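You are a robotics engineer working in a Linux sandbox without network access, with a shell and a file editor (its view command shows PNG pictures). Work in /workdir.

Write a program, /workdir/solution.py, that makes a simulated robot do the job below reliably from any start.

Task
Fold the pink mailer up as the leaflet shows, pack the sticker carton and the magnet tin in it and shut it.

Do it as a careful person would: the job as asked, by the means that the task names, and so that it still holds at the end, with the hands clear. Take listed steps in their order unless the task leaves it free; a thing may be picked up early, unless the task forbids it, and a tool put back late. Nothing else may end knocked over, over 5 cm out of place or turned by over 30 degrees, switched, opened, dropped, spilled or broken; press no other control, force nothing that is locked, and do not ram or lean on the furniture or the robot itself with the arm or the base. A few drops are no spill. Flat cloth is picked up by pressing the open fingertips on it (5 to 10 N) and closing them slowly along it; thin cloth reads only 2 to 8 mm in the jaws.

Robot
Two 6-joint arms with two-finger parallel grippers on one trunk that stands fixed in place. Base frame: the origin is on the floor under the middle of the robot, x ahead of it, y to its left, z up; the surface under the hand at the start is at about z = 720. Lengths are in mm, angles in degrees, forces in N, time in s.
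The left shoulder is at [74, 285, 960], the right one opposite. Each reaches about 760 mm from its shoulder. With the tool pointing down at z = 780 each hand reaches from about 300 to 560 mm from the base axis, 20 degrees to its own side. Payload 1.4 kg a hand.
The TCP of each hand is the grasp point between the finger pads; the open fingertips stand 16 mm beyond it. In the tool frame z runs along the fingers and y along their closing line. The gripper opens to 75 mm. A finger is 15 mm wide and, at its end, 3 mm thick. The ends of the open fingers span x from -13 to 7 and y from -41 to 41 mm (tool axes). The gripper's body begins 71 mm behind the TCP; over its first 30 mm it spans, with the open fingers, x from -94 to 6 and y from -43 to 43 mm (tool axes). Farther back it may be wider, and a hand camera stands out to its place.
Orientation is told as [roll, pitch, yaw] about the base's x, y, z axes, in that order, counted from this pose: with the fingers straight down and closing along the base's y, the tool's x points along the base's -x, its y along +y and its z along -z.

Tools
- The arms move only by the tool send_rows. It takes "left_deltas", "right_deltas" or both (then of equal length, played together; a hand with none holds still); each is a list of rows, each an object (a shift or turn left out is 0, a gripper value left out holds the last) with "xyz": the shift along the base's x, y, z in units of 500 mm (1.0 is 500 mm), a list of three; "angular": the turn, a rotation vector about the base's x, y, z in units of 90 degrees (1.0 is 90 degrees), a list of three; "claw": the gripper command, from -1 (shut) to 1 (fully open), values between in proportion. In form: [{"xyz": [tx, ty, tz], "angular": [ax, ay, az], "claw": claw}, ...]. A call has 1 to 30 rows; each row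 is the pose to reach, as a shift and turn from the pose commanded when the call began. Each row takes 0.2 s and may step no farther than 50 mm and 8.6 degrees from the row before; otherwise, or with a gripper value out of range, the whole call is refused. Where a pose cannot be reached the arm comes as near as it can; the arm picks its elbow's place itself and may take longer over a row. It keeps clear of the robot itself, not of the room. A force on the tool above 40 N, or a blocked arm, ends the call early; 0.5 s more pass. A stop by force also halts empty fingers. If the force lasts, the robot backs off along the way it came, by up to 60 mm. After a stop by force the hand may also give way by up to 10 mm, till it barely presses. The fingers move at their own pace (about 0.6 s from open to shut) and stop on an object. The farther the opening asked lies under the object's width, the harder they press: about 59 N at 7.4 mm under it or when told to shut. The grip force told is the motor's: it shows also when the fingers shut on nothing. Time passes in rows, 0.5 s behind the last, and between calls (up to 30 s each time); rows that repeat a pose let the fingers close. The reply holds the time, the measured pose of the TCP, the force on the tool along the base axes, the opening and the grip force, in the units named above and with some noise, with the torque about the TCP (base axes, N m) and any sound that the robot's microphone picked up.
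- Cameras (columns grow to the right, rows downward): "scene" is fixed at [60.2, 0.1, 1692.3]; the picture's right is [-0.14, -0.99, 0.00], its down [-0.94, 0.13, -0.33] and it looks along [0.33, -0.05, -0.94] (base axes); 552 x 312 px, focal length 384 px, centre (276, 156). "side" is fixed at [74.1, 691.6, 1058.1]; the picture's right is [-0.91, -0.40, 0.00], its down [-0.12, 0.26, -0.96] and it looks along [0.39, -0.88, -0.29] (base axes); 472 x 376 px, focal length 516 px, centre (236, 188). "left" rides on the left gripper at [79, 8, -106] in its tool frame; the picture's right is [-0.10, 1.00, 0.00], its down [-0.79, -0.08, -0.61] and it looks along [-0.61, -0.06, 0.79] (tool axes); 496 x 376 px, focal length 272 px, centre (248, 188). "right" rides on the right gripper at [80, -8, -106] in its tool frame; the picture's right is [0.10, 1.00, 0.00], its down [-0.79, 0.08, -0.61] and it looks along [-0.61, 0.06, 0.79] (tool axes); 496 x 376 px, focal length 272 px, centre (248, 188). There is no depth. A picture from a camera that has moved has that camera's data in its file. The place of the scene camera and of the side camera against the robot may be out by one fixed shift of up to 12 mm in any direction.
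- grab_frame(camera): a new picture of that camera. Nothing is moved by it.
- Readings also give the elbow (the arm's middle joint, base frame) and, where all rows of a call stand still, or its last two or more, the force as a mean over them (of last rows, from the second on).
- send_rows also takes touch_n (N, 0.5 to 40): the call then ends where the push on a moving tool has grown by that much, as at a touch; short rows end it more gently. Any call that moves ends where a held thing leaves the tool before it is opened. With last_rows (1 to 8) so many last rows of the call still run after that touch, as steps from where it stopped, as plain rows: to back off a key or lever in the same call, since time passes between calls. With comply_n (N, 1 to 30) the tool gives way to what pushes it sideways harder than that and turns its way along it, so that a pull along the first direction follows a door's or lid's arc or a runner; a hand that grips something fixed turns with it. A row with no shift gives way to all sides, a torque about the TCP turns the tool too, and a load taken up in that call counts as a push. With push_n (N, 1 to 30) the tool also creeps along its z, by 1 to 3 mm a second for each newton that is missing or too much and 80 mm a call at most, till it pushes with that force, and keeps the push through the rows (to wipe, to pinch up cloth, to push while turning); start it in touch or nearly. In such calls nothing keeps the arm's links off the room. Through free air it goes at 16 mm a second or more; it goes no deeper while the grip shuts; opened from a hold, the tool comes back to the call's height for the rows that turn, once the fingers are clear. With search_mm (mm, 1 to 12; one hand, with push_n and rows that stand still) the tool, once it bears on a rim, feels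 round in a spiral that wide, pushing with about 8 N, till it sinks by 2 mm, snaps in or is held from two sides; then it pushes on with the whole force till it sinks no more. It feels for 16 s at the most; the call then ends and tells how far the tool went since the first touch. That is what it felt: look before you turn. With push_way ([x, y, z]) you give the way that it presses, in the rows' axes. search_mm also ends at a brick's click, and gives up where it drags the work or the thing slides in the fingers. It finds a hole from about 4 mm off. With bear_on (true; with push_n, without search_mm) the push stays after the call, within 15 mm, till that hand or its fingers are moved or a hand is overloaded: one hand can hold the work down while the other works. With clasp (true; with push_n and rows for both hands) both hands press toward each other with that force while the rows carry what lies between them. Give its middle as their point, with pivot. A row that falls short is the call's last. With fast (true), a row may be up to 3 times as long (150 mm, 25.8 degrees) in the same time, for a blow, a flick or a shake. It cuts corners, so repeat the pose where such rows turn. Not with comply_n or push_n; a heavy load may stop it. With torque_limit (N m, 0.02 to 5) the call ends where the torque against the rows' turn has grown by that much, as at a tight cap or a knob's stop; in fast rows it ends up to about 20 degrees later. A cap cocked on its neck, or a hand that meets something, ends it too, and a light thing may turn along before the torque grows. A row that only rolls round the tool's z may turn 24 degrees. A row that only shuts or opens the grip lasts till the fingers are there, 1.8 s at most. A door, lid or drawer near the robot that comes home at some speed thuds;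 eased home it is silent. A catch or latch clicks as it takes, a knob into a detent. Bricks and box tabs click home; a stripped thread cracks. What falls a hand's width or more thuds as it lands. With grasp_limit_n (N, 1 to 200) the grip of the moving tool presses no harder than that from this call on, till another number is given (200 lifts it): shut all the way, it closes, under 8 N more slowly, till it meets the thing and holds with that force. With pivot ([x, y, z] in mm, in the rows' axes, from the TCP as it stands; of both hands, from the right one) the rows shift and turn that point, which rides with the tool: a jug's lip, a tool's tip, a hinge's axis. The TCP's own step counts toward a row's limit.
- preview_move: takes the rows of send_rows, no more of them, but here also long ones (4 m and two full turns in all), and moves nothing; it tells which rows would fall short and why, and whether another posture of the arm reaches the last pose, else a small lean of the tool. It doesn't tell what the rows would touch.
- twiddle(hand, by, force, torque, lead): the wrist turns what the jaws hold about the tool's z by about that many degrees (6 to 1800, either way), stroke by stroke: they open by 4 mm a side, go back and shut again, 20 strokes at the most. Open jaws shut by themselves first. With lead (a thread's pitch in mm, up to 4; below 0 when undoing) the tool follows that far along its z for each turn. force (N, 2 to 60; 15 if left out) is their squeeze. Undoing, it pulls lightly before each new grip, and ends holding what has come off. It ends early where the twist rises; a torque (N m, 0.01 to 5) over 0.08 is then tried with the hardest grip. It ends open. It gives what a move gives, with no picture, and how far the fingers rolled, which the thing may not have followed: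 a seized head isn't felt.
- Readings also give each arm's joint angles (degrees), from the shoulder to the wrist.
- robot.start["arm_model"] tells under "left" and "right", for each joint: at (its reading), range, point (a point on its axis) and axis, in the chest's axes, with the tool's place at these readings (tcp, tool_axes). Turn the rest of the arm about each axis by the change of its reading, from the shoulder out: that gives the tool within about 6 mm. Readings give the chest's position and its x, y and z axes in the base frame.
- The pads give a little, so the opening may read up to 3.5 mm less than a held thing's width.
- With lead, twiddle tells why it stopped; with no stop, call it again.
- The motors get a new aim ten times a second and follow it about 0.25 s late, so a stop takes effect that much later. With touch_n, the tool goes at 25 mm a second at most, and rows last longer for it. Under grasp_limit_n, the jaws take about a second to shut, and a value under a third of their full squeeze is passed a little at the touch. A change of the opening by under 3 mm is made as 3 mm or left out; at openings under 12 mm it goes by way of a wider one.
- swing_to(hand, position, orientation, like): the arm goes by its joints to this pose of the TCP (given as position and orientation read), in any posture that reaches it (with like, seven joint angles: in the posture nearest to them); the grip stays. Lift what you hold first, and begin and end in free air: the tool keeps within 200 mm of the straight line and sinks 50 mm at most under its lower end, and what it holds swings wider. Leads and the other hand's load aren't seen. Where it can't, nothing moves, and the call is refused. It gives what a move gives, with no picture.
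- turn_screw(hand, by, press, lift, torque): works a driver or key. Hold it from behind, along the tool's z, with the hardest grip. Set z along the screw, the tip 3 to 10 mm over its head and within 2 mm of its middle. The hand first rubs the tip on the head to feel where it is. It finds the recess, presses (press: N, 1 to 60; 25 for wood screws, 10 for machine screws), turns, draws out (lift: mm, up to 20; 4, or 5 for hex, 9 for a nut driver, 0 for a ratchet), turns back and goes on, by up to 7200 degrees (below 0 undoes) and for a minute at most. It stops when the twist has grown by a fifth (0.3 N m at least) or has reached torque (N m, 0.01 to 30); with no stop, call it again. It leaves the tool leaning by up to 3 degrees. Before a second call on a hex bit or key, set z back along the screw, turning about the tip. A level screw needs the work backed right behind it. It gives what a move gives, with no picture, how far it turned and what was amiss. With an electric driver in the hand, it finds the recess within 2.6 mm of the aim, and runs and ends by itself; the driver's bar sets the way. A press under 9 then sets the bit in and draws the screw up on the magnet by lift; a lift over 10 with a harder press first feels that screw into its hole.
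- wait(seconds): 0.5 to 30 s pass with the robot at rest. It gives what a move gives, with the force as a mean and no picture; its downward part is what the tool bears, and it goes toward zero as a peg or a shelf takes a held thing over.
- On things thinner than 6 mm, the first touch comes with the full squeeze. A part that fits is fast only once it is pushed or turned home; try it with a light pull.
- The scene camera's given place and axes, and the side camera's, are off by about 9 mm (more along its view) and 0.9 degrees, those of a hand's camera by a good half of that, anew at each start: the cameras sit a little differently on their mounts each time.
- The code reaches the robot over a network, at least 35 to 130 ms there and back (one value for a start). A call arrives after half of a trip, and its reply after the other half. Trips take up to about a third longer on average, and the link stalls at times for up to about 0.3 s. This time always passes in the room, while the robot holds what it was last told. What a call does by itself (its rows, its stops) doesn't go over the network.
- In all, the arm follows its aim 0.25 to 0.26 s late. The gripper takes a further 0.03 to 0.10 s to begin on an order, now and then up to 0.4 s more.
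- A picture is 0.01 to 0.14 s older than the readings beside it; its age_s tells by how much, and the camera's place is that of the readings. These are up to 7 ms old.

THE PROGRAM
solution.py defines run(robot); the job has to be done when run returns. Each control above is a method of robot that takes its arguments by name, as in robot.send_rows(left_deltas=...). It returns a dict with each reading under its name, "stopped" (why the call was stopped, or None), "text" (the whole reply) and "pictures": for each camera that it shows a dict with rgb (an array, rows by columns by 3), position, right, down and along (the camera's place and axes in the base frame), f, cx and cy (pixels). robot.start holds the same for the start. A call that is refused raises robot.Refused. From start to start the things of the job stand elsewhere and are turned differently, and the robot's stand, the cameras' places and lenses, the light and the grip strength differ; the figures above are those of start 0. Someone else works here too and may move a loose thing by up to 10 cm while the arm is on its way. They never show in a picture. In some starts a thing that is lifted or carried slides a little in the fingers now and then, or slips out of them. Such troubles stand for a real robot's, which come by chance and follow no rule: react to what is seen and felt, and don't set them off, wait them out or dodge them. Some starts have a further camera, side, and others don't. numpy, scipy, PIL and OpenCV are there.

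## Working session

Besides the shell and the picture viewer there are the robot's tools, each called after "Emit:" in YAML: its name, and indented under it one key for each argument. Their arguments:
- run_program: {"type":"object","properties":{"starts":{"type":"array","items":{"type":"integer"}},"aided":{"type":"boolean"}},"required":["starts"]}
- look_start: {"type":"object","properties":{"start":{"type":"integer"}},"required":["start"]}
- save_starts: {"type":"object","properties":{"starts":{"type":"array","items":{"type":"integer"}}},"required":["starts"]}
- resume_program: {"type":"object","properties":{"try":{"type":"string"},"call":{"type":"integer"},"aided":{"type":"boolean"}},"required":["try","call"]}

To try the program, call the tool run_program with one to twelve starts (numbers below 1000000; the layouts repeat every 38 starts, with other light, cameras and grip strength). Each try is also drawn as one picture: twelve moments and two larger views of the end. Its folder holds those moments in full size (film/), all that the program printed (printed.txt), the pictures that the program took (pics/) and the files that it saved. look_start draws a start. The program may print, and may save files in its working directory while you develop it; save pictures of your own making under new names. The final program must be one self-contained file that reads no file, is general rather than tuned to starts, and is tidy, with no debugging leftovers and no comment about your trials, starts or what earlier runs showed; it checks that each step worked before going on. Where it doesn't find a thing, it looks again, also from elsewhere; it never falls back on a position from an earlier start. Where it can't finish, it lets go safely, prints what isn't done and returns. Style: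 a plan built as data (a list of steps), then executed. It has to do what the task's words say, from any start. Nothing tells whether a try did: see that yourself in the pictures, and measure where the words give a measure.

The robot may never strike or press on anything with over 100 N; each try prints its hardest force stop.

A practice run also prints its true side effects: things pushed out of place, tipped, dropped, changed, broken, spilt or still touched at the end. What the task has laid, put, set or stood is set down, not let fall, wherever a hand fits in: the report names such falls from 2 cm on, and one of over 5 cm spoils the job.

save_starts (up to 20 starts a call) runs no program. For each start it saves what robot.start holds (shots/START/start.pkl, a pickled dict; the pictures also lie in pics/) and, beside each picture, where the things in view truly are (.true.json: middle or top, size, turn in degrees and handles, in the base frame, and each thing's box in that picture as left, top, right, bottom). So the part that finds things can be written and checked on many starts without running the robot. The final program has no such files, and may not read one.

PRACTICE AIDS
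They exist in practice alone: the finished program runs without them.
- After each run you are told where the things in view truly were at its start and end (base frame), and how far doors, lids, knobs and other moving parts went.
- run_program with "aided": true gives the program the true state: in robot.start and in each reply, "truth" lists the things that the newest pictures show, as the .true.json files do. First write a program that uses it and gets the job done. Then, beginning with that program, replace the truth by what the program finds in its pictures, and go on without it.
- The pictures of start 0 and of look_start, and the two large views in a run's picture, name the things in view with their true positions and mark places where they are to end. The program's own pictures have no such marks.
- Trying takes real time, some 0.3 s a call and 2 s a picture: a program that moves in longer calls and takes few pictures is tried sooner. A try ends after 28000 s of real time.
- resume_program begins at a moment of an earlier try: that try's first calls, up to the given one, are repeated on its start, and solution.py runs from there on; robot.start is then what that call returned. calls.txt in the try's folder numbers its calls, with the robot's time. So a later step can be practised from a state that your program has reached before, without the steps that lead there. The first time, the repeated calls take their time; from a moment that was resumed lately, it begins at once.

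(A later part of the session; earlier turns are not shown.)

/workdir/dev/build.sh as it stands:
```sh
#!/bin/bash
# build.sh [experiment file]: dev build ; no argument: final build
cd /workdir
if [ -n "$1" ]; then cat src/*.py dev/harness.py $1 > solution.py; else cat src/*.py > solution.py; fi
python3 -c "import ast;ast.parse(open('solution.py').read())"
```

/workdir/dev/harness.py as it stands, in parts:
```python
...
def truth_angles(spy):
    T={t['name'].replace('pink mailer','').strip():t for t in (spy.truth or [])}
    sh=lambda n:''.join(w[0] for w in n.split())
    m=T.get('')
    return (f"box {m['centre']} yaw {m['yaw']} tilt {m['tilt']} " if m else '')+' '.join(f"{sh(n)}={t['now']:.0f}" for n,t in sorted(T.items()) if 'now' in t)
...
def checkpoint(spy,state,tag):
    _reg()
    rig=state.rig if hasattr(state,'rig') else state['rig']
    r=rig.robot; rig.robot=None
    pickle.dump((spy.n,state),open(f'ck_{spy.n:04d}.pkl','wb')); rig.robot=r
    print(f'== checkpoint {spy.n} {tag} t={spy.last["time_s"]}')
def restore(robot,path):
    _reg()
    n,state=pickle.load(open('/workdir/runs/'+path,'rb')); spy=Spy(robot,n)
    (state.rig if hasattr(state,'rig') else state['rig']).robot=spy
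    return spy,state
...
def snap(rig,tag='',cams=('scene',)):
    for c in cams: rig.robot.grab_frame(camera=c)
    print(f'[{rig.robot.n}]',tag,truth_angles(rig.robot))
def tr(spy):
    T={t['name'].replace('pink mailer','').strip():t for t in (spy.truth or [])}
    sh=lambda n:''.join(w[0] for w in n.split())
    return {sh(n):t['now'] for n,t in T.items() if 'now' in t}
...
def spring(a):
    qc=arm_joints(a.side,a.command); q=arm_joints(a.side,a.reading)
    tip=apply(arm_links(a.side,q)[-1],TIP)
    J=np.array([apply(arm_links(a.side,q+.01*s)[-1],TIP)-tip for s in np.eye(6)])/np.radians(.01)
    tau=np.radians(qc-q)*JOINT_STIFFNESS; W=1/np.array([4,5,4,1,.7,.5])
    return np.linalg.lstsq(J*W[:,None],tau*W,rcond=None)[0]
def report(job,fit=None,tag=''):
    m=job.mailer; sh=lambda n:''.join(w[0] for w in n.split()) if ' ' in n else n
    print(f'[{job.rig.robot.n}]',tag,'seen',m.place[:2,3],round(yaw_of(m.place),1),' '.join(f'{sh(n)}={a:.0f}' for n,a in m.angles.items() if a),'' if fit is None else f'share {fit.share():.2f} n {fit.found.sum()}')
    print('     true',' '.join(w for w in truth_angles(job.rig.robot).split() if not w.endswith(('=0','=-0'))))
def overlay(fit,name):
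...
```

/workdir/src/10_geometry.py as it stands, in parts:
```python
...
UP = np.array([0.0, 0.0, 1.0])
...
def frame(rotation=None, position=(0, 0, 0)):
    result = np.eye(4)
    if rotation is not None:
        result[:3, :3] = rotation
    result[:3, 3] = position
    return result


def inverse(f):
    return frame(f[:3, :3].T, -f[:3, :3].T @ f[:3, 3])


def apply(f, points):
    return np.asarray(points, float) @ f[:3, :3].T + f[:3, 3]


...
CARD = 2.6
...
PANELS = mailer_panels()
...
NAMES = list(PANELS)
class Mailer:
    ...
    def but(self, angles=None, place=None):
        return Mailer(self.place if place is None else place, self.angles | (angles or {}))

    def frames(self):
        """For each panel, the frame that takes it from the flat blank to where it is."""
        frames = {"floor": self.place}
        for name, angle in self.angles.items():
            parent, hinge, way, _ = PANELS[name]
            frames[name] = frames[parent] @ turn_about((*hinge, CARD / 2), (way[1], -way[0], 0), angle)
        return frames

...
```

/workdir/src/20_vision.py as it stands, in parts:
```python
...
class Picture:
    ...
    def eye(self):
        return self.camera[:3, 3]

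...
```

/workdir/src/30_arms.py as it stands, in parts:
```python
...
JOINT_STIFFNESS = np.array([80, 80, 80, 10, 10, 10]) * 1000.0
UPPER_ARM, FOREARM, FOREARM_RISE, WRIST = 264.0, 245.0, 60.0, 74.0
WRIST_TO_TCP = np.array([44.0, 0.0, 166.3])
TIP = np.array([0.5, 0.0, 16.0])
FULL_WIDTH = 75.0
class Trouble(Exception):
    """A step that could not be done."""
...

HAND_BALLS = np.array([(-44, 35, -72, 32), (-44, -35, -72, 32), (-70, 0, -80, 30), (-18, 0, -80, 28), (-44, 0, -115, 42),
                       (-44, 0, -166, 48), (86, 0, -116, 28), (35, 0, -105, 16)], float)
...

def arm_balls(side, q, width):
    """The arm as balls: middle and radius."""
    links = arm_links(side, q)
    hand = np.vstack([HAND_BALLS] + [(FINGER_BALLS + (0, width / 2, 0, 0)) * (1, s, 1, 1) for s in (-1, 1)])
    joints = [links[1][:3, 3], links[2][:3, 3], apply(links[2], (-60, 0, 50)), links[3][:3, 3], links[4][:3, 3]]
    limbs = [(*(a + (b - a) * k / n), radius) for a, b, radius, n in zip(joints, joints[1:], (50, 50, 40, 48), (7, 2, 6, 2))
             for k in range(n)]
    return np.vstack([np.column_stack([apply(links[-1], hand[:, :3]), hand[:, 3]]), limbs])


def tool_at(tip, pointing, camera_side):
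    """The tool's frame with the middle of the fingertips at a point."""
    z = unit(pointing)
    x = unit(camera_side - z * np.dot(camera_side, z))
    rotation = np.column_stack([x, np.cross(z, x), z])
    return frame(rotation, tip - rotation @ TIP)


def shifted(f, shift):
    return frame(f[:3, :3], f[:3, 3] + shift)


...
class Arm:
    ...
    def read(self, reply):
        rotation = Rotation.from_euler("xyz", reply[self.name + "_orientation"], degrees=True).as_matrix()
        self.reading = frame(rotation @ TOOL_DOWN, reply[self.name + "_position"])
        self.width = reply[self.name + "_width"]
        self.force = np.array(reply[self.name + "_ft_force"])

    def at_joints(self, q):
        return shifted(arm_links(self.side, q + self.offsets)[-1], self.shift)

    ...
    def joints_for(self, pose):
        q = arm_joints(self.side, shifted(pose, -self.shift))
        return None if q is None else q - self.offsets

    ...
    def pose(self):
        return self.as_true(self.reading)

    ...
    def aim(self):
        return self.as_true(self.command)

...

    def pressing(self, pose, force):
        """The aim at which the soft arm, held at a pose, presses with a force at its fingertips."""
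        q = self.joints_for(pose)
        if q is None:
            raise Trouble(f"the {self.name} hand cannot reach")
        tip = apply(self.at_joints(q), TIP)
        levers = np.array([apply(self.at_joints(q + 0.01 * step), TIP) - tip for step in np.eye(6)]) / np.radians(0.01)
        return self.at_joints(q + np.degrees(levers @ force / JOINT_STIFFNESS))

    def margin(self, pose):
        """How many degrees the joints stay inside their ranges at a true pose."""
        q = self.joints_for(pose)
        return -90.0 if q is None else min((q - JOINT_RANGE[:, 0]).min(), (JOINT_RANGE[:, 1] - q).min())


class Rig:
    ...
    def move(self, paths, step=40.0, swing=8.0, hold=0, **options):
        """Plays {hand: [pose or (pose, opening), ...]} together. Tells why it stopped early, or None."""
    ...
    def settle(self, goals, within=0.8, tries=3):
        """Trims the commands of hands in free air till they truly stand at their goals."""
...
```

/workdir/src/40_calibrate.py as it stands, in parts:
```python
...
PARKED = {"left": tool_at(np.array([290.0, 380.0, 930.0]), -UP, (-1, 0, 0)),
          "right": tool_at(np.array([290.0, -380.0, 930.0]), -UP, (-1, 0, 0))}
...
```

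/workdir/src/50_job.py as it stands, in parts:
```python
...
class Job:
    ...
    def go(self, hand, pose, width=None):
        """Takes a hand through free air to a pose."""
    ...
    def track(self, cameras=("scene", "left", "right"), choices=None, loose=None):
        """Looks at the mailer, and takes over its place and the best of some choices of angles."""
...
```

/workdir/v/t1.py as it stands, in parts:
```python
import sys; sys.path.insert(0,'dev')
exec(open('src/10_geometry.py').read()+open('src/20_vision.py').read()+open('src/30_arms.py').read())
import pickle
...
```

Emit:
run_program:
  starts: [19]
  aided: true

```text
start 19: the program crashed; ended at 127 s after 87 calls; force stops 0; side effects: order box is still touched; picture: runs/025_start19/film.png
truly, at the start (base frame, mm): pink mailer middle [436.0, -38.0, 721.0], turned -84.0 degrees; sticker carton middle [576.0, 327.0, 728.0], turned -65.0 degrees; pink mailer inside top [440.0, -37.0, 723.0], turned -84.0 degrees; magnet tin middle [585.0, -243.0, 728.0], turned -157.0 degrees; pink mailer left front ear middle [339.0, 67.0, 721.0], turned to -0.0 degrees (shut 90.0, open 0.0); pink mailer left inner wall middle [415.0, 149.0, 721.0], turned to 0.0 degrees (shut 90.0, open 0.0); pink mailer left wall top middle [418.0, 117.0, 721.0], turned to 0.0 degrees (shut 90.0, open 0.0); pink mailer left outer wall middle [422.0, 85.0, 721.0], turned to -0.0 degrees (shut 90.0, open 0.0); pink mailer front wall middle [351.0, -47.0, 721.0], turned to -0.0 degrees (shut 90.0, open 0.0); pink mailer left back ear middle [507.0, 86.0, 721.0], turned to 0.0 degrees (shut 90.0, open 0.0); pink mailer back wall middle [521.0, -28.0, 721.0], turned to -0.0 degrees (shut 90.0, open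 0.0); pink mailer left lid wing middle [594.0, 85.0, 721.0], turned to 0.0 degrees (shut 90.0, open 0.0); pink mailer right front ear middle [365.0, -161.0, 721.0], turned to 0.0 degrees (shut 90.0, open 0.0); pink mailer right outer wall middle [450.0, -160.0, 721.0], turned to -0.0 degrees (shut 90.0, open 0.0); pink mailer right inner wall middle [457.0, -225.0, 721.0], turned to 0.0 degrees (shut 90.0, open 0.0); pink mailer lid middle [605.0, -19.0, 721.0], turned to 0.0 degrees (shut 90.0, open 0.0)
truly, at the end (base frame, mm): pink mailer middle [428.0, -16.0, 722.0], turned -4.0 degrees; sticker carton middle [576.0, 327.0, 728.0], turned -65.0 degrees; pink mailer inside top [429.0, -12.0, 723.0], turned -4.0 degrees; magnet tin middle [585.0, -243.0, 728.0], turned -157.0 degrees; pink mailer front wall middle [422.0, -101.0, 725.0], turned to 7.0 degrees (shut 90.0, open 0.0); pink mailer left front ear middle [308.0, -92.0, 725.0], turned to 0.0 degrees (shut 90.0, open 0.0); pink mailer left outer wall middle [306.0, -7.0, 722.0], turned to 0.0 degrees (shut 90.0, open 0.0); pink mailer left wall top middle [273.0, -4.0, 722.0], turned to 0.1 degrees (shut 90.0, open 0.0); pink mailer back wall middle [435.0, 70.0, 722.0], turned to 0.0 degrees (shut 90.0, open 0.0); pink mailer right front ear middle [537.0, -108.0, 725.0], turned to 0.0 degrees (shut 90.0, open 0.0); pink mailer left back ear middle [320.0, 77.0, 722.0], turned to 0.0 degrees (shut 90.0, open 0.0); pink mailer left inner wall middle [241.0, -2.0, 722.0], turned to -0.0 degrees (shut 90.0, open 0.0); pink mailer right outer wall middle [551.0, -25.0, 722.0], turned to 0.2 degrees (shut 90.0, open 0.0); pink mailer right wall top middle [584.0, -27.0, 722.0], turned to 0.1 degrees (shut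 90.0, open 0.0); pink mailer right back ear middle [549.0, 60.0, 722.0], turned to 0.0 degrees (shut 90.0, open 0.0); pink mailer lid middle [441.0, 154.0, 722.0], turned to -0.0 degrees (shut 90.0, open 0.0)
truly, parts that move: pink mailer left front ear turns from 90 (shut) to 0 (open) degrees: -0 at the start, -0 to -0 on the way, 0 at the end; pink mailer left inner wall turns from 90 (shut) to 0 (open) degrees: 0 at the start, 0 to 0 on the way, -0 at the end; pink mailer left wall top turns from 90 (shut) to 0 (open) degrees: 0 at the start, 0 to 0.1 on the way, 0.1 at the end; pink mailer left outer wall turns from 90 (shut) to 0 (open) degrees: -0 at the start, -0 to -0 on the way, 0 at the end; pink mailer front wall turns from 90 (shut) to 0 (open) degrees: -0 at the start, -0 to 19.2 on the way, 7 at the end; pink mailer left back ear turns from 90 (shut) to 0 (open) degrees: 0 at the start, 0 to 0 on the way, 0 at the end; pink mailer back wall turns from 90 (shut) to 0 (open) degrees: -0 at the start, -0 to -0 on the way, 0 at the end; pink mailer left lid wing turns from 90 (shut) to 0 (open) degrees: 0 at the start, -0.2 to 0 on the way, 0 at the end
0, 722.0] yaw -46.0 tilt 0
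drag {'left': array([-66.2, 193.1,   0. ]), 'right': array([ 41.8, -97.5,   0. ])} 4.603642000148355
[42]  seen [451.1  -1.6] -16.6  share 0.84 n 215
     true box [451.0, -3.0, 722.0] yaw -17.0 tilt 0
drag {'left': array([-23.4, 203.6,   0. ]), 'right': array([ 13.5, -94.2,   0. ])} 2.495334167222083
[50]  seen [433.2  -9.9] -8.1  share 0.90 n 268
     true box [435.0, -10.0, 722.0] yaw -9.0 tilt 0
drag {'left': array([-11.4, 204.7,   0. ]), 'right': array([  6. , -84.8,   0. ])} 1.2097433509030626
[58]  seen [427.3 -13. ] -4.3  share 0.89 n 255
     true box [428.0, -13.0, 722.0] yaw -5.0 tilt 0
drag {'left': array([ -6. , 204.9,   0. ]), 'right': array([  3.2, -84.9,   0. ])} 0.640391015193572
[66]  seen [426.2 -13.8] -3.7  share 0.87 n 256
     true box [427.0, -14.0, 722.0] yaw -4.0 tilt 0
[71]  seen [426.4 -13.5] -3.6  share 0.87 n 830
     true box [427.0, -14.0, 722.0] yaw -4.0 tilt 0
== checkpoint 71 yaw0 t=104.9
down A [-47.5  -0.6] B [-121.8   -3.2] w 74.4 g 0.2 F [ -0.3 -11.9] fw 0.0 box [427.0, -14.0, 722.0] yaw -4
shut A [-51.   -0.7] B [-115.4   -3.1] w 64.4 g 13.3 F [ -0.3 -11.7] fw 0.2 box [427.0, -15.0, 722.0] yaw -4
-2 A [-51.3  -1.6] B [-115.6   -4. ] w 64.4 g 12.6 F [ -0.7 -21.5] fw 0.2 box [427.0, -15.0, 722.0] yaw -4
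4 A [-50.7  -1.1] B [-115.    2.] w 64.4 g 11.6 F [ -0.8 -21.3] fw 5.8 box [427.0, -15.0, 722.0] yaw -4
8 A [-50.6  -1. ] B [-114.1    6.3] w 64.0 g 11.1 F [ -0.8 -21.3] fw 10.1 box [427.0, -15.0, 721.0] yaw -4
12 A [-50.5  -0.8] B [-113.    10.8] w 63.6 g 9.4 F [ -0.7 -21. ] fw 14.4 box [427.0, -15.0, 721.0] yaw -4
16 A [-49.9  -0.6] B [-111.4   15.5] w 63.6 g 7.8 F [ -0.7 -21.2] fw 19.2 box [427.0, -14.0, 721.0] yaw -4
24 A [-53.3  -0.3] B [-86.   12.6] w 35.1 g 0.0 F [ -1.1 -19.9] fw 7.0 box [428.0, -14.0, 722.0] yaw -4
32 A [-55.6   0.5] B [-56.2   0.8] w 0.7 g 0.0 F [ -1.7 -18.3] fw 7.0 box [428.0, -16.0, 722.0] yaw -4
Traceback (most recent call last):
  File "solution.py", line 1016, in run
    rig.move({'right':[(r.pressing(F(9,0,t,w),(0,0,-22)),0)]},step=6,swing=4); s(t)
                        ~~~~~~~~~~^^^^^^^^^^^^^^^^^^^^^^
  File "solution.py", line 565, in pressing
    raise Trouble(f"the {self.name} hand cannot reach")
<run_path>.Trouble: the right hand cannot reach
```

```bash
cd /workdir; cat > dev/e12.py <<'E'
def run(robot):
    spy,job=restore(robot,'025_start19/ck_0071.pkl'); rig=job.rig; box=job.mailer.place
    r=rig.arms['right']; l=rig.arms['left']; I=inverse(box); R=box[:3,:3]
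    def F(a,z,t,w,X=-30):
        c=np.array([0,-np.cos(np.radians(t)),np.sin(np.radians(t))]); p=np.array([0,-np.sin(np.radians(t)),-np.cos(np.radians(t))])
        return box@tool_at(np.array([X,-56.5+a,z])+c*w/2,p,np.array([-1.,0,0]))
    def s(tag=''):
        T=I@r.pose; y=T[:3,1]*np.sign(T[1,1]); m=apply(T,TIP); f=(I[:3,:3]@spring(r))[1:]; b=np.radians(tr(spy).get('fw',0))
        B=(m-y*r.width/2)[1:]
        print(tag,'B',B,'r %.0f'%np.hypot(B[0]+56.5,B[1]),'w',r.width,'g',spy.last['right_grip_force'],'F',f,'tan %.1f'%(f[0]*np.sin(b)+f[1]*np.cos(b)),'fw',tr(spy).get('fw'),truth_angles(spy)[4:32])
    job.go('left',PARKED['left'])
    job.go('right',F(12,50,-2,75),75); rig.move({'right':[F(12,12,-2,75)]}); rig.settle({'right':F(12,12,-2,75)}); spy.grab_frame(camera='scene')
    rig.move({'right':[F(12,-3,-2,75),r.pressing(F(12,0,-2,75),(0,0,-22))]},step=6); s('down')
    rig.move({'right':[(r.pressing(F(10,0,-2,68),(0,0,-22)),67)]},hold=3); s('shut')
    for t,w in ((6,67),(12,64),(20,64),(26,61),(32,61)):
        rig.move({'right':[(r.pressing(F(w-57,0,t,w),(0,0,-22)),w)]},step=6,swing=4); s(t)
    rig.move({'right':[(r.pressing(F(4,0,32,68),(0,0,-8)),75)]},hold=2); s('open')
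    rig.move({'right':[(F(4,25,32,75),75),F(4,70,20,75)]},hold=2); s('up')
    job.mailer=job.mailer.but({'front':tr(spy)['fw']}); checkpoint(spy,job,'rocked')
    H=box@tool_at(np.array([-25,28,0.]),(0,-.7,-1),np.array([-1.,0,0]))
    job.go('left',shifted(H,(0,0,50)),0); rig.move({'left':[shifted(H,(0,0,12))]}); rig.move({'left':[shifted(H,(0,0,-3)),l.pressing(H,(0,0,-28))]},step=6)
    A=lambda b,rr,t=-35: F(-rr*np.cos(np.radians(b)),rr*np.sin(np.radians(b)),t,0)
    job.go('right',F(-75,40,-35,0),0); rig.move({'right':[F(-75,10,-35,0)]}); rig.move({'right':[F(-72,1,-35,0),F(-50,1,-35,0)]},step=7); s('under')
    for b in range(15,215,15):
        rig.move({'right':[A(b,44)]},step=7); s(b)
        if tr(spy)['fw']>160: break
    for b in range(b-20,60,-20):
        rig.move({'right':[A(b,44)]},step=7); s(b)
    rig.move({'right':[shifted(r.aim,(0,-30,50))],'left':[l.pose,shifted(l.pose,(0,20,60))]}); s('end')
    job.mailer=job.mailer.but({'front':tr(spy)['fw']}); checkpoint(spy,job,'front')
E
dev/build.sh dev/e12.py
```

```text
(no output)
```

Emit:
resume_program:
  try: "025_start19"
  call: 71
  aided: true

```text
start 19: the program ran to its end; ended at 169 s after 43 calls; force stops 2, the hardest at 40 N; side effects: none; picture: runs/026_start19/film.png
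truly, at the start (base frame, mm): pink mailer middle [436.0, -38.0, 721.0], turned -84.0 degrees; sticker carton middle [576.0, 327.0, 728.0], turned -65.0 degrees; pink mailer inside top [440.0, -37.0, 723.0], turned -84.0 degrees; magnet tin middle [585.0, -243.0, 728.0], turned -157.0 degrees; pink mailer left front ear middle [339.0, 67.0, 721.0], turned to -0.0 degrees (shut 90.0, open 0.0); pink mailer left inner wall middle [415.0, 149.0, 721.0], turned to 0.0 degrees (shut 90.0, open 0.0); pink mailer left wall top middle [418.0, 117.0, 721.0], turned to 0.0 degrees (shut 90.0, open 0.0); pink mailer left outer wall middle [422.0, 85.0, 721.0], turned to -0.0 degrees (shut 90.0, open 0.0); pink mailer front wall middle [351.0, -47.0, 721.0], turned to -0.0 degrees (shut 90.0, open 0.0); pink mailer left back ear middle [507.0, 86.0, 721.0], turned to 0.0 degrees (shut 90.0, open 0.0); pink mailer back wall middle [521.0, -28.0, 721.0], turned to -0.0 degrees (shut 90.0, open 0.0); pink mailer left lid wing middle [594.0, 85.0, 721.0], turned to 0.0 degrees (shut 90.0, open 0.0); pink mailer right front ear middle [365.0, -161.0, 721.0], turned to 0.0 degrees (shut 90.0, open 0.0); pink mailer right outer wall middle [450.0, -160.0, 721.0], turned to -0.0 degrees (shut 90.0, open 0.0); pink mailer right inner wall middle [457.0, -225.0, 721.0], turned to 0.0 degrees (shut 90.0, open 0.0); pink mailer lid middle [605.0, -19.0, 721.0], turned to 0.0 degrees (shut 90.0, open 0.0)
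truly, at the end (base frame, mm): pink mailer middle [446.0, 85.0, 722.0], turned -7.0 degrees; sticker carton middle [581.0, 332.0, 728.0], turned -69.0 degrees; pink mailer inside top [447.0, 89.0, 723.0], turned -7.0 degrees; magnet tin middle [585.0, -243.0, 728.0], turned -157.0 degrees; pink mailer front wall middle [436.0, 1.0, 730.0], turned to 17.4 degrees (shut 90.0, open 0.0); pink mailer left front ear middle [323.0, 16.0, 730.0], turned to 0.0 degrees (shut 90.0, open 0.0); pink mailer right front ear middle [551.0, -12.0, 730.0], turned to 0.0 degrees (shut 90.0, open 0.0); pink mailer right outer wall middle [569.0, 70.0, 722.0], turned to 0.0 degrees (shut 90.0, open 0.0); pink mailer right wall top middle [601.0, 66.0, 722.0], turned to 0.0 degrees (shut 90.0, open 0.0); pink mailer left outer wall middle [324.0, 99.0, 721.0], turned to -0.0 degrees (shut 90.0, open 0.0); pink mailer back wall middle [457.0, 170.0, 722.0], turned to -0.0 degrees (shut 90.0, open 0.0); pink mailer right inner wall middle [633.0, 62.0, 722.0], turned to -0.0 degrees (shut 90.0, open 0.0); pink mailer right back ear middle [571.0, 155.0, 722.0], turned to 0.1 degrees (shut 90.0, open 0.0); pink mailer left wall top middle [292.0, 103.0, 721.0], turned to 0.1 degrees (shut 90.0, open 0.0); pink mailer left inner wall middle [260.0, 107.0, 722.0], turned to 0.0 degrees (shut 90.0, open 0.0); pink mailer left back ear middle [343.0, 182.0, 722.0], turned to 0.1 degrees (shut 90.0, open 0.0)
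truly, parts that move: pink mailer left front ear turns from 90 (shut) to 0 (open) degrees: -0 at the start, -0 to -0 on the way, 0 at the end; pink mailer left inner wall turns from 90 (shut) to 0 (open) degrees: 0 at the start, 0 to 0 on the way, 0 at the end; pink mailer left wall top turns from 90 (shut) to 0 (open) degrees: 0 at the start, 0 to 0.1 on the way, 0.1 at the end; pink mailer left outer wall turns from 90 (shut) to 0 (open) degrees: -0 at the start, -0.1 to 0.1 on the way, -0 at the end; pink mailer front wall turns from 90 (shut) to 0 (open) degrees: -0 at the start, -0 to 36.3 on the way, 17.4 at the end; pink mailer left back ear turns from 90 (shut) to 0 (open) degrees: 0 at the start, 0 to 0.1 on the way, 0.1 at the end; pink mailer back wall turns from 90 (shut) to 0 (open) degrees: -0 at the start, -0 to 0.3 on the way, -0 at the end; pink mailer left lid wing turns from 90 (shut) to 0 (open) degrees: 0 at the start, -0.2 to 0 on the way, 0 at the end
   2.1] r 55 w 0.0 g 40.3 F [2.5 0.3] tan 0.8 fw 12.5 [427.0, -14.0, 721.0] yaw -4
30 B [-109.6   10. ] r 54 w 0.0 g 40.3 F [2.7 1.1] tan 2.0 fw 20.3 [427.0, -14.0, 721.0] yaw -4
45 B [-107.    16.5] r 53 w 0.0 g 39.8 F [3.5 1.6] tan 3.0 fw 26.8 [427.0, -14.0, 721.0] yaw -4
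60 B [-103.7   21.8] r 52 w 0.0 g 40.2 F [5.2 0.8] tan 3.5 fw 32.9 [427.0, -14.0, 721.0] yaw -4
75 B [-102.6   23. ] r 51 w 0.0 g 40.3 F [ 7.6 -0.1] tan 4.2 fw 34.4 [427.0, -14.0, 721.0] yaw -4
90 B [-101.2   24.4] r 51 w 0.0 g 40.0 F [10.7 -2.6] tan 4.2 fw 36.1 [427.0, -14.0, 721.0] yaw -4
105 B [-100.4   24.1] r 50 w 0.0 g 39.8 F [14.1 -5.9] tan 3.5 fw 36.3 [427.0, -14.0, 721.0] yaw -4
120 B [-89.1  23.6] r 40 w 0.0 g 40.8 F [14.8 -7.4] tan 2.7 fw 35.8 [431.0, -3.0, 721.0] yaw -5.
135 B [-95.1  10.7] r 40 w 0.0 g 40.3 F [17.3 -8.4] tan -1.5 fw 21.3 [431.0, -3.0, 721.0] yaw -5.
150 B [-97.9  -1.5] r 41 w 0.0 g 40.3 F [18.8 -8.6] tan -5.5 fw 9.2 [431.0, -3.0, 721.0] yaw -5.
165 B [-97.6  -1.8] r 41 w 0.0 g 40.4 F [ 21.9 -15. ] tan -11.3 fw 9.2 [431.0, -3.0, 721.0] yaw -5.
180 B [-97.2  -2.5] r 41 w 0.0 g 40.5 F [ 24.3 -20.9] tan -16.7 fw 9.3 [431.0, -3.0, 721.0] yaw -5.
   [105] stopped: stopped in row 2 (right hand): the force on the tool passed its limit at 40 N (the readings are from after the stop); the commanded pose is now the measured one
195 B [-108.     1.4] r 52 w 0.0 g 0.0 F [0. 0.] tan 0.0 fw 12.9 [432.0, 0.0, 722.0] yaw -5.0
   [106] stopped: stopped in row 11 (right hand): the force on the tool passed its limit at 40 N (the readings are from after the stop); the commanded pose is now the measured one
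210 B [-72.9  -0.9] r 16 w 0.0 g 0.0 F [0. 0.] tan 0.0 fw 13.2 [442.0, 29.0, 722.0] yaw -5.
190 B [-12.6  -0.5] r 44 w 0.0 g 0.1 F [ 1.4 -2.5] tan -2.0 fw 14.5 [449.0, 80.0, 722.0] yaw -6.
170 B [-9.9  2.1] r 47 w 0.0 g 0.2 F [-3.3  3.2] tan 2.3 fw 14.5 [447.0, 84.0, 722.0] yaw -7.
150 B [-14.4  16.3] r 45 w 0.0 g 0.0 F [-3.6  3.6] tan 2.3 fw 18.2 [446.0, 85.0, 722.0] yaw -7.
130 B [-21.8  30.4] r 46 w 0.0 g 0.1 F [-3.8  3.1] tan 1.8 fw 17.4 [446.0, 85.0, 722.0] yaw -7.
110 B [-35.3  37.6] r 43 w 0.0 g 0.0 F [-4.   3.3] tan 2.0 fw 17.4 [446.0, 85.0, 722.0] yaw -7.
90 B [-50.8  40.4] r 41 w 0.0 g 0.0 F [-4.   3.5] tan 2.1 fw 17.4 [446.0, 85.0, 722.0] yaw -7.
70 B [-65.7  37.8] r 39 w 0.0 g 0.0 F [-4.3  3.8] tan 2.3 fw 17.4 [446.0, 85.0, 722.0] yaw -7.
end B [-96.2  86.6] r 95 w 0.0 g 0.1 F [-3.8  3.5] tan 2.2 fw 17.4 [446.0, 85.0, 722.0] yaw -7.
== checkpoint 114 front t=169.3
```

```bash
cd /workdir; head -14 runs/026_start19/printed.txt; grep -n -A25 "^10[56]" runs/026_start19/calls.txt | head -8
```

```text
down B [-120.6   -4.1] r 64 w 74.4 g 0.0 F [ -0.8 -21.3] tan -21.3 fw 0.0 [427.0, -14.0, 722.0] yaw -4
shut B [-116.7   -4.1] r 60 w 69.2 g 14.8 F [ -0.7 -21.1] tan -21.1 fw 0.0 [427.0, -15.0, 721.0] yaw -4
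6 B [-115.6    3.5] r 59 w 68.8 g 13.0 F [ -0.9 -20.7] tan -20.7 fw 7.4 [427.0, -15.0, 721.0] yaw -4
12 B [-113.4    9.9] r 58 w 65.1 g 7.7 F [ -0.8 -20.8] tan -20.4 fw 13.2 [427.0, -14.0, 721.0] yaw -4
20 B [-109.9   19.1] r 57 w 64.8 g 5.0 F [ -0.7 -21. ] tan -19.7 fw 22.3 [427.0, -14.0, 721.0] yaw -4
26 B [-106.5   25.2] r 56 w 63.3 g 8.3 F [ -1.  -21.7] tan -19.4 fw 28.9 [427.0, -14.0, 721.0] yaw -4
32 B [-102.5   30.8] r 55 w 62.5 g 4.4 F [ -1.1 -22. ] tan -18.5 fw 35.9 [427.0, -14.0, 721.0] yaw -4
open B [-113.1   40.8] r 70 w 74.4 g 0.1 F [-0.8 -9.5] tan -9.5 fw 12.2 [427.0, -14.0, 721.0] yaw -4
up B [-123.8   92.9] r 115 w 74.7 g 0.0 F [0.3 0.4] tan 0.5 fw 12.2 [427.0, -14.0, 722.0] yaw -4
== checkpoint 86 rocked t=126.7
under B [-112.     0.1] r 55 w 0.0 g 40.7 F [ 1.7 -1.3] tan -1.0 fw 11.3 [427.0, -14.0, 721.0] yaw -4
15 B [-111.7    2.1] r 55 w 0.0 g 40.3 F [2.5 0.3] tan 0.8 fw 12.5 [427.0, -14.0, 721.0] yaw -4
30 B [-109.6   10. ] r 54 w 0.0 g 40.3 F [2.7 1.1] tan 2.0 fw 20.3 [427.0, -14.0, 721.0] yaw -4
45 B [-107.    16.5] r 53 w 0.0 g 39.8 F [3.5 1.6] tan 3.0 fw 26.8 [427.0, -14.0, 721.0] yaw -4
105:105 154.8 s send_rows
106:106 157.4 s send_rows
107-107 160.0 s send_rows
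108-108 161.2 s send_rows
109-109 162.5 s send_rows
110-110 163.7 s send_rows
111-111 165.0 s send_rows
112-112 166.2 s send_rows
```

View /workdir/runs/026_start19/film.png

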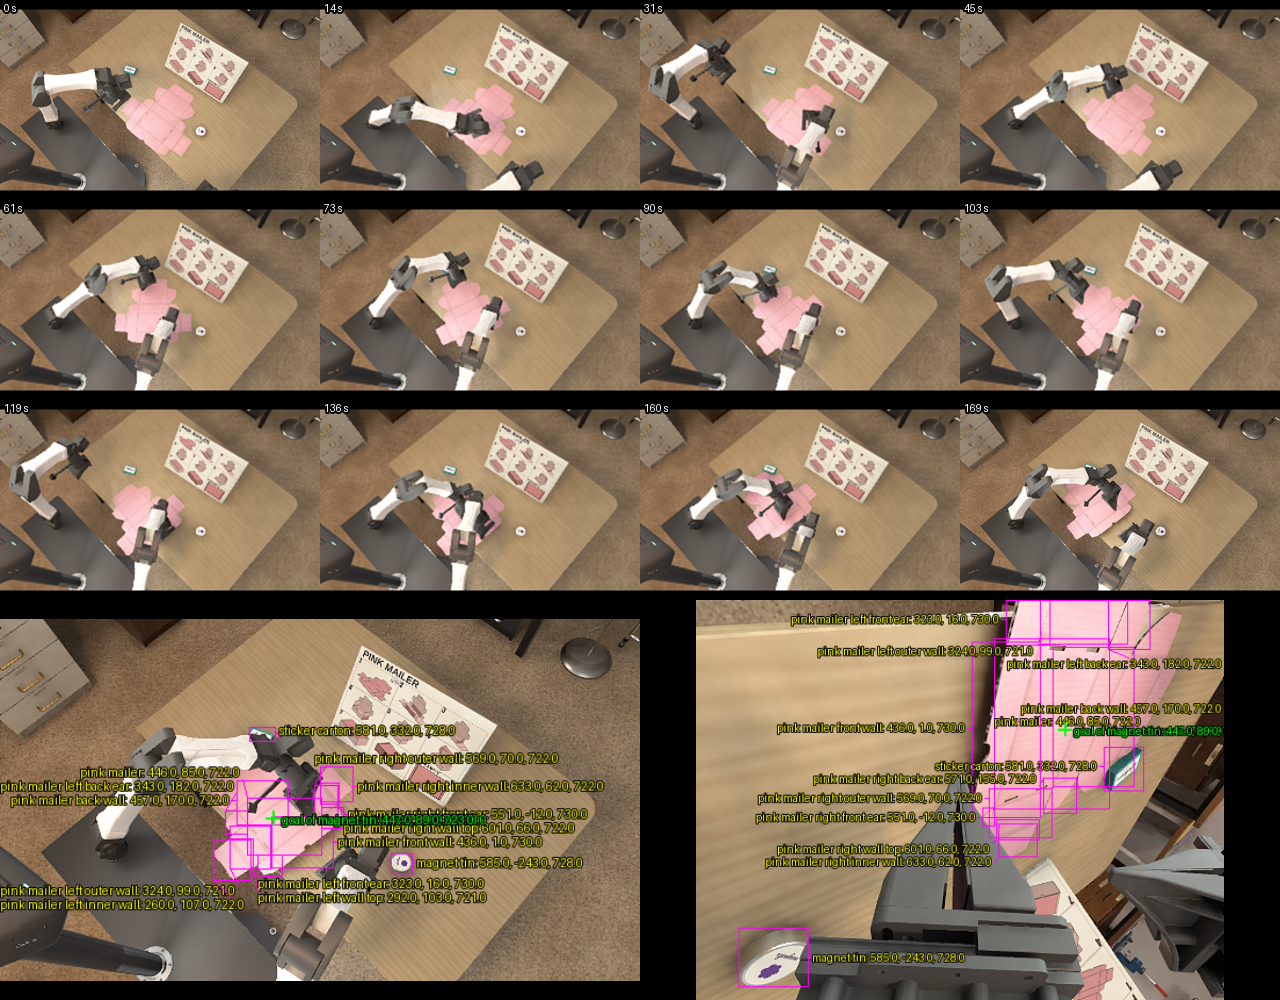

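```bash
cd /workdir; python3 - <<'E'
r=open('src/30_arms.py').read()
a=r.index('HAND_BALLS ='); b=r.index('def arm_balls')
r=r[:a]+'''HAND_BALLS = np.array([(-70, 18, -92, 27), (-70, -18, -92, 27), (-18, 18, -92, 27), (-18, -18, -92, 27), (-44, 0, -122, 44),
                       (-44, 0, -166, 50), (86, 0, -116, 28), (35, 0, -105, 16)], float)
FINGER_BALLS = np.array([(0, 2, 8, 8), (-8, 3, -10, 15), (-20, 8, -34, 20), (-12, 12, -58, 19), (-42, 12, -52, 19),
                        (-72, 12, -62, 19)], float)


'''+r[b:]
a=r.index('    def pressing(self'); b=r.index('    def margin(self')
r=r[:a]+'''    def levers(self, q):
        tip = apply(self.at_joints(q), TIP)
        return np.array([apply(self.at_joints(q + 0.01 * step), TIP) - tip for step in np.eye(6)]) / np.radians(0.01)

    def pressing(self, pose, force):
        """The aim at which the soft arm, held at a pose, presses with a force at its fingertips."""
        q = self.joints_for(pose)
        if q is None:
            raise Trouble(f"the {self.name} hand cannot reach")
        return self.at_joints(q + np.degrees(self.levers(q) @ force / JOINT_STIFFNESS))

    def push(self):
        """The force with which the fingertips press, told by how far the joints lag."""
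        q = self.joints_for(self.pose)
        torques = np.radians(self.joints_for(self.aim) - q) * JOINT_STIFFNESS
        return np.linalg.lstsq(self.levers(q) / JOINT_FRICTION[:, None], torques / JOINT_FRICTION, rcond=None)[0]

'''+r[b:]
r=r.replace('UPPER_ARM, FOREARM, FOREARM_RISE','JOINT_FRICTION = np.array([4, 5, 4, 1, 0.7, 0.5])\nUPPER_ARM, FOREARM, FOREARM_RISE',1)
open('src/30_arms.py','w').write(r)
E
cat > src/60_folding.py <<'E'

# ---------------------------------------------------------------- ways to fold

def polar(angle, radius=1.0):
    return radius * np.array([np.cos(np.radians(angle)), np.sin(np.radians(angle)), 0.0])


def crease_frame(mailer, name, along=0.0):
    """A frame on a crease: x into the unfolded flap, y the way it folds; along shifts it by the blank's x or y."""
    parent, hinge, way, _ = PANELS[name]
    x = np.array([*way, 0.0])
    spot = np.array([*hinge, CARD / 2]) + along * np.abs(x[[1, 0, 2]])
    return mailer.frames()[parent] @ frame(np.column_stack([x, UP, np.cross(x, UP)]), spot)


def fold_tool(crease, tip, lean):
    """The tool across a level crease, camera toward the robot, leaning out over the flap by an angle."""
    axis = crease[:3, 2]
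    return tool_at(apply(crease, tip), -crease[:3, :3] @ polar(90 - lean), -axis * np.sign(axis[0]))


def press(job, hand, pose, force, width=0.0):
    """Sets the fingertips down and keeps them pressed there."""
    arm = job.arms[hand]
    job.go(hand, shifted(pose, 45 * UP), width)
    job.rig.move({hand: [shifted(pose, 10 * UP)]})
    job.rig.settle({hand: shifted(pose, 10 * UP)})
    drift = (arm.aim[:3, 3] - arm.pose[:3, 3]) * (1, 1, 0)
    job.rig.move({hand: [shifted(pose, drift - 4 * UP), shifted(arm.pressing(pose, -force * UP), drift)]}, step=6)


def lift_off(job, hand, rise=50.0):
    arm = job.arms[hand]
    job.rig.move({hand: [arm.pose, shifted(arm.pose, rise * UP)]}, step=20)


def rock_up(job, hand, name, reach, along=0.0, lean=30.0):
    """Raises a flat flap: one finger stands beside its crease, the other takes its edge, and the hand rocks."""
    arm, crease = job.arms[hand], crease_frame(job.mailer, name, along)

    def rocked(angle, width):
        inner = np.array([reach - width + 4 * (width == FULL_WIDTH), -CARD / 2, 0])
        return fold_tool(crease, inner + polar(angle, width / 2), -angle)

    press(job, hand, rocked(-2, FULL_WIDTH), 22, FULL_WIDTH)
    strokes = [(-2, 67), (-2, 67), (-2, 67), (0.2 * lean, 67), (0.4 * lean, 64), (0.6 * lean, 64), (0.8 * lean, 61), (lean, 61)]
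    job.rig.move({hand: [(arm.pressing(rocked(angle, width), -22 * UP), width) for angle, width in strokes]},
                 step=6, swing=4, hold=1)
    print('   rocked',truth_angles(job.rig.robot)[40:],job.rig.robot.last[hand+'_grip_force'],arm.width)
    job.rig.move({hand: [(arm.pressing(rocked(lean, 68), -8 * UP), FULL_WIDTH)]}, hold=2)
    job.rig.move({hand: [shifted(arm.pose, crease[:3, :3] @ (8, 25, 0)), shifted(arm.pose, crease[:3, :3] @ (8, 70, 0))]})


def sweep(job, hand, crease, radius, end, tool, most=22.0):
    """Pushes a flap round its crease with the fingertips, leading them by the force that it takes."""
    arm = job.arms[hand]
    for _ in range(16):
        x, y, _ = apply(inverse(crease), arm.tip)
        angle = (np.degrees(np.arctan2(y, x)) + 60) % 360 - 60
        force = max(0.0, arm.push() @ crease[:3, :3] @ polar(angle + 90))
        print('   sweep %.0f r %.0f f %.1f rad %.1f'%(angle,np.hypot(x,y),force,-arm.push()@crease[:3,:3]@polar(angle)),' '.join(w for w in truth_angles(job.rig.robot).split() if not w.endswith(('=0','=-0'))))
        if angle > end - 2 or force > most:
            break
        goal = min(angle + 18, end + 2)
        job.rig.move({hand: [arm.pressing(tool(polar(a, radius(a)), a), (force + 0.5) * crease[:3, :3] @ polar(a + 90))
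                             for a in np.linspace(angle, goal, 4)[1:]]}, step=8)
    return angle
E
cat > dev/e13.py <<'E'
def fold_front(job):
    rig=job.rig; r=rig.arms['right']; m=job.mailer
    hold=crease_frame(m,'back',-25); c=crease_frame(m,'front',-25)
    press(job,'left',fold_tool(hold,(-34,-1.3,0),28),28)
    T=lambda p,a=0: fold_tool(c,p,35)
    job.go('right',T((75,40,0)),0); rig.move({'right':[T((75,10,0))]}); rig.move({'right':[T((70,0,0)),T((48,0,0))]},step=7)
    sweep(job,'right',c,lambda a:np.interp(a,(0,30,60),(52,49,45)),163,T)
    rig.move({'right':[T(polar(a,45)) for a in (150,130,110,90,70)]+[T((40,70,0))]},step=12)
    lift_off(job,'left')
def run(robot):
    spy,job=restore(robot,'026_start19/ck_0086.pkl'); rig=job.rig
    fold_front(job)
    fit=job.track(choices=[[{'front':a} for a in range(0,120,6)]]); report(job,fit); overlay(fit,'o1')
    checkpoint(spy,job,'front')
    job.go('right',PARKED['right'])
    rock_up(job,'left','tuck',52.7,-25)
    fit=job.track(('scene',),choices=[[{'tuck':a} for a in range(0,40,6)]]); report(job,fit)
    checkpoint(spy,job,'tuck')
    m=job.mailer; hold=crease_frame(m,'front',-25); c=crease_frame(m,'back',-25); l=rig.arms['left']
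    press(job,'right',fold_tool(hold,(-44,-1.3,0),18),28)
    T=lambda p,a=0: fold_tool(c,p,45)
    job.go('left',T((240,40,0)),0); rig.move({'left':[T((240,10,0))]}); rig.move({'left':[T((234,0,0)),T((205,0,0))]},step=7)
    for rr,a,f in ((200,10,.5),(190,30,.8),(180,52,1),(160,58,1.3),(110,63,2),(60,66,3.5),(45,66,4.5)):
        rig.move({'left':[l.pressing(T(polar(a,rr)),c[:3,:3]@(polar(a+90,f)-polar(a,.6*f)))]},step=12); print(rr,a,apply(inverse(c),l.tip),tr(spy))  if 0 else print(rr,a,apply(inverse(c),l.tip),' '.join(w for w in truth_angles(spy).split() if not w.endswith(('=0','=-0'))))
        spy.grab_frame(camera='side')
    checkpoint(spy,job,'under')
    sweep(job,'left',c,lambda a:45,163,T,16); spy.grab_frame(camera='side')
    rig.move({'left':[T(polar(a,45)) for a in (150,130,110,90,70)]+[T((70,30,0)),T((130,30,0)),T((190,60,0))]},step=12)
    lift_off(job,'right',90); snap(rig)
E
dev/build.sh dev/e13.py
```

```text
(no output)
```

Emit:
resume_program:
  try: "026_start19"
  call: 86
  aided: true

```text
start 19: the program ran to its end; ended at 226 s after 64 calls; force stops 0; side effects: none; picture: runs/027_start19/film.png
truly, at the start (base frame, mm): pink mailer middle [436.0, -38.0, 721.0], turned -84.0 degrees; sticker carton middle [576.0, 327.0, 728.0], turned -65.0 degrees; pink mailer inside top [440.0, -37.0, 723.0], turned -84.0 degrees; magnet tin middle [585.0, -243.0, 728.0], turned -157.0 degrees; pink mailer left front ear middle [339.0, 67.0, 721.0], turned to -0.0 degrees (shut 90.0, open 0.0); pink mailer left inner wall middle [415.0, 149.0, 721.0], turned to 0.0 degrees (shut 90.0, open 0.0); pink mailer left wall top middle [418.0, 117.0, 721.0], turned to 0.0 degrees (shut 90.0, open 0.0); pink mailer left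 outer wall middle [422.0, 85.0, 721.0], turned to -0.0 degrees (shut 90.0, open 0.0); pink mailer front wall middle [351.0, -47.0, 721.0], turned to -0.0 degrees (shut 90.0, open 0.0); pink mailer left back ear middle [507.0, 86.0, 721.0], turned to 0.0 degrees (shut 90.0, open 0.0); pink mailer back wall middle [521.0, -28.0, 721.0], turned to -0.0 degrees (shut 90.0, open 0.0); pink mailer left lid wing middle [594.0, 85.0, 721.0], turned to 0.0 degrees (shut 90.0, open 0.0); pink mailer right front ear middle [365.0, -161.0, 721.0], turned to 0.0 degrees (shut 90.0, open 0.0); pink mailer right outer wall middle [450.0, -160.0, 721.0], turned to -0.0 degrees (shut 90.0, open 0.0); pink mailer right inner wall middle [457.0, -225.0, 721.0], turned to 0.0 degrees (shut 90.0, open 0.0); pink mailer lid middle [605.0, -19.0, 721.0], turned to 0.0 degrees (shut 90.0, open 0.0)
truly, at the end (base frame, mm): pink mailer middle [428.0, -21.0, 721.0], turned -3.0 degrees; sticker carton middle [576.0, 327.0, 728.0], turned -65.0 degrees; pink mailer inside top [428.0, -17.0, 723.0], turned -3.0 degrees; magnet tin middle [585.0, -243.0, 728.0], turned -157.0 degrees; pink mailer front wall middle [425.0, -80.0, 751.0], turned to 84.9 degrees (shut 90.0, open 0.0); pink mailer left front ear middle [314.0, -89.0, 748.0], turned to -36.3 degrees (shut 90.0, open 0.0); pink mailer left outer wall middle [305.0, -14.0, 722.0], turned to 0.1 degrees (shut 90.0, open 0.0); pink mailer lid middle [434.0, 98.0, 789.0], turned to 72.3 degrees (shut 90.0, open 0.0); pink mailer tuck flap middle [435.0, 116.0, 866.0], turned to -24.1 degrees (shut 90.0, open 0.0); pink mailer back wall middle [432.0, 64.0, 728.0], turned to 12.4 degrees (shut 90.0, open 0.0); pink mailer left lid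 wing middle [331.0, 104.0, 790.0], turned to -1.3 degrees (shut 90.0, open 0.0); pink mailer left wall top middle [272.0, -12.0, 722.0], turned to 0.1 degrees (shut 90.0, open 0.0); pink mailer left back ear middle [318.0, 69.0, 728.0], turned to 0.1 degrees (shut 90.0, open 0.0); pink mailer right front ear middle [534.0, -100.0, 748.0], turned to -36.3 degrees (shut 90.0, open 0.0); pink mailer right outer wall middle [551.0, -28.0, 722.0], turned to 0.1 degrees (shut 90.0, open 0.0); pink mailer right lid wing middle [538.0, 93.0, 790.0], turned to -1.4 degrees (shut 90.0, open 0.0)
truly, parts that move: pink mailer left front ear turns from 90 (shut) to 0 (open) degrees: -0 at the start, -74.4 to -0 on the way, -36.3 at the end; pink mailer left inner wall turns from 90 (shut) to 0 (open) degrees: 0 at the start, 0 to 0 on the way, -0 at the end; pink mailer left wall top turns from 90 (shut) to 0 (open) degrees: 0 at the start, 0 to 0.1 on the way, 0.1 at the end; pink mailer left outer wall turns from 90 (shut) to 0 (open) degrees: -0 at the start, -0.1 to 0.1 on the way, 0.1 at the end; pink mailer front wall turns from 90 (shut) to 0 (open) degrees: -0 at the start, -0 to 160.1 on the way, 84.9 at the end; pink mailer left back ear turns from 90 (shut) to 0 (open) degrees: 0 at the start, 0 to 0.1 on the way, 0.1 at the end; pink mailer back wall turns from 90 (shut) to 0 (open) degrees: -0 at the start, -0.1 to 37.6 on the way, 12.4 at the end; pink mailer left lid wing turns from 90 (shut) to 0 (open) degrees: 0 at the start, -1.3 to 0.1 on the way, -1.3 at the end
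.8 rad 1.9 box [427.0, -14.0, 721.0] yaw -4.0 tilt 0 fw=35
   sweep 40 r 51 f 4.3 rad 3.1 box [427.0, -14.0, 721.0] yaw -4.0 tilt 0 fw=46
   sweep 61 r 48 f 4.5 rad 2.1 box [427.0, -14.0, 721.0] yaw -4.0 tilt 0 fw=64
   sweep 84 r 47 f 3.9 rad -0.1 box [427.0, -14.0, 721.0] yaw -4.0 tilt 0 fw=86
   sweep 102 r 46 f 4.8 rad 0.6 box [427.0, -14.0, 721.0] yaw -4.0 tilt 0 fw=102
   sweep 121 r 47 f 4.9 rad 0.2 box [427.0, -14.0, 721.0] yaw -4.0 tilt 0 fw=120
   sweep 136 r 47 f 6.5 rad 0.5 box [427.0, -14.0, 721.0] yaw -4.0 tilt 0 fw=135 lfe=-1 rfe=-1
   sweep 145 r 47 f 11.8 rad 0.8 box [427.0, -14.0, 721.0] yaw -4.0 tilt 0 fw=142 lfe=-14 rfe=-14
   sweep 152 r 46 f 17.2 rad 1.4 box [427.0, -14.0, 721.0] yaw -4.0 tilt 0 fw=148 lfe=-32 rfe=-32
   sweep 163 r 46 f 18.2 rad 0.6 box [427.0, -14.0, 721.0] yaw -4.0 tilt 0 fw=160 lfe=-74 rfe=-74
[112]  seen [425.9 -15. ] -3.5 front=88 share 0.82 n 818
     true box [427.0, -14.0, 722.0] yaw -4.0 tilt 0 fw=88 lfe=-36 rfe=-36
== checkpoint 112 front t=167.7
   rocked 0 bw=-0 fw=88 lbe=0 liw=-0 llw=0 low=-0 lwt=0 l=0 rbe=0 rlw=0 row=-0 tf=5 0.1 60.3
[123]  seen [426.4 -18.3] -3.5 front=88 share 0.87 n 310
     true box [427.0, -18.0, 722.0] yaw -4.0 tilt 0 fw=88 tf=5
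== checkpoint 123 tuck t=185.4
200 10 [216.8  27.1  -1.8] box [427.0, -18.0, 721.0] yaw -4.0 tilt 0 bw=3 fw=86 lfe=-36 l=5 rfe=-36 tf=10
190 30 [173.9  92.5   2.6] box [427.0, -18.0, 721.0] yaw -4.0 tilt 0 bw=13 fw=86 lfe=-36 l=20 rfe=-36 tf=15
180 52 [114.4 136.8   0.8] box [427.0, -18.0, 721.0] yaw -4.0 tilt 0 bw=30 fw=86 lfe=-36 l=30 rfe=-36 tf=10
160 58 [ 87.  133.2  -0.7] box [427.0, -18.0, 721.0] yaw -4.0 tilt 0 bw=38 fw=86 lfe=-36 l=32 rfe=-36 tf=8
110 63 [ 41.8 114.2  -0.1] box [427.0, -18.0, 721.0] yaw -4.0 tilt 0 bw=11 fw=86 lfe=-36 l=88 rfe=-36 tf=8
60 66 [16.1 67.5  1.8] box [427.0, -18.0, 721.0] yaw -4.0 tilt 0 bw=27 fw=86 lfe=-36 l=103 rfe=-36 tf=8
45 66 [ 8.5 57.9  1.7] box [427.0, -18.0, 721.0] yaw -4.0 tilt 0 bw=25 fw=86 lfe=-36 l=116 rfe=-36 tf=3
== checkpoint 144 under t=212.8
   sweep 82 r 58 f 4.4 rad 4.5 box [427.0, -18.0, 721.0] yaw -4.0 tilt 0 bw=25 fw=86 lfe=-36 l=116 rfe=-36 tf=3
   sweep 86 r 56 f 11.8 rad 8.3 box [427.0, -18.0, 721.0] yaw -4.0 tilt 0 bw=26 fw=86 lfe=-36 l=120 rfe=-36 tf=-13
   sweep 97 r 58 f 18.3 rad 6.6 box [428.0, -21.0, 721.0] yaw -3.0 tilt 0 bw=28 fw=85 lfe=-36 l=120 rfe=-36 tf=-20
[150]  box [428.0, -21.0, 721.0] yaw -3.0 tilt 0 bw=12 fw=85 lbe=0 lfe=-36 llw=-1 low=0 lwt=0 l=72 rfe=-36 rlw=-1 row=0 tf=-24
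```

```bash
cd /workdir
cat >> dev/harness.py <<'E'
def nz(spy): return ' '.join(w for w in truth_angles(spy).split() if not w.endswith(('=0','=-0')))
E
cat > dev/e14.py <<'E'
def run(robot):
    spy,job=restore(robot,'027_start19/ck_0144.pkl'); rig=job.rig
    m=job.mailer; c=crease_frame(m,'back',-25); l=rig.arms['left']
    T=lambda p,a=0: fold_tool(c,p,45)
    rig.move({'left':[T((60,60,0)),T((100,50,0)),T((80,10,0))]},step=15); snap(rig)
    rig.move({'left':[T((72,0,0)),T((48,0,0))]},step=7)
    sweep(job,'left',c,lambda a:np.interp(a,(0,30,60),(52,49,45)),150,T,14); spy.grab_frame(camera='side')
    rig.move({'left':[T(polar(a,45)) for a in (130,110,90,70)]+[T((70,30,0)),T((130,30,0))]},step=12); snap(rig)
    rig.move({'left':[T((230,30,0)),T((230,90,0))]})
    lift_off(job,'right',90); snap(rig)
    t=tr(spy); job.mailer=m.but({'back':t['bw'],'lid':t['l'],'tuck':t.get('tf',0),'left front ear':-36,'right front ear':-36})
    fit=job.track(loose={n:10 for n in NAMES if 'ear' in n}); report(job,fit); overlay(fit,'o1'); checkpoint(spy,job,'back')
E
dev/build.sh dev/e14.py
```

```text
(no output)
```

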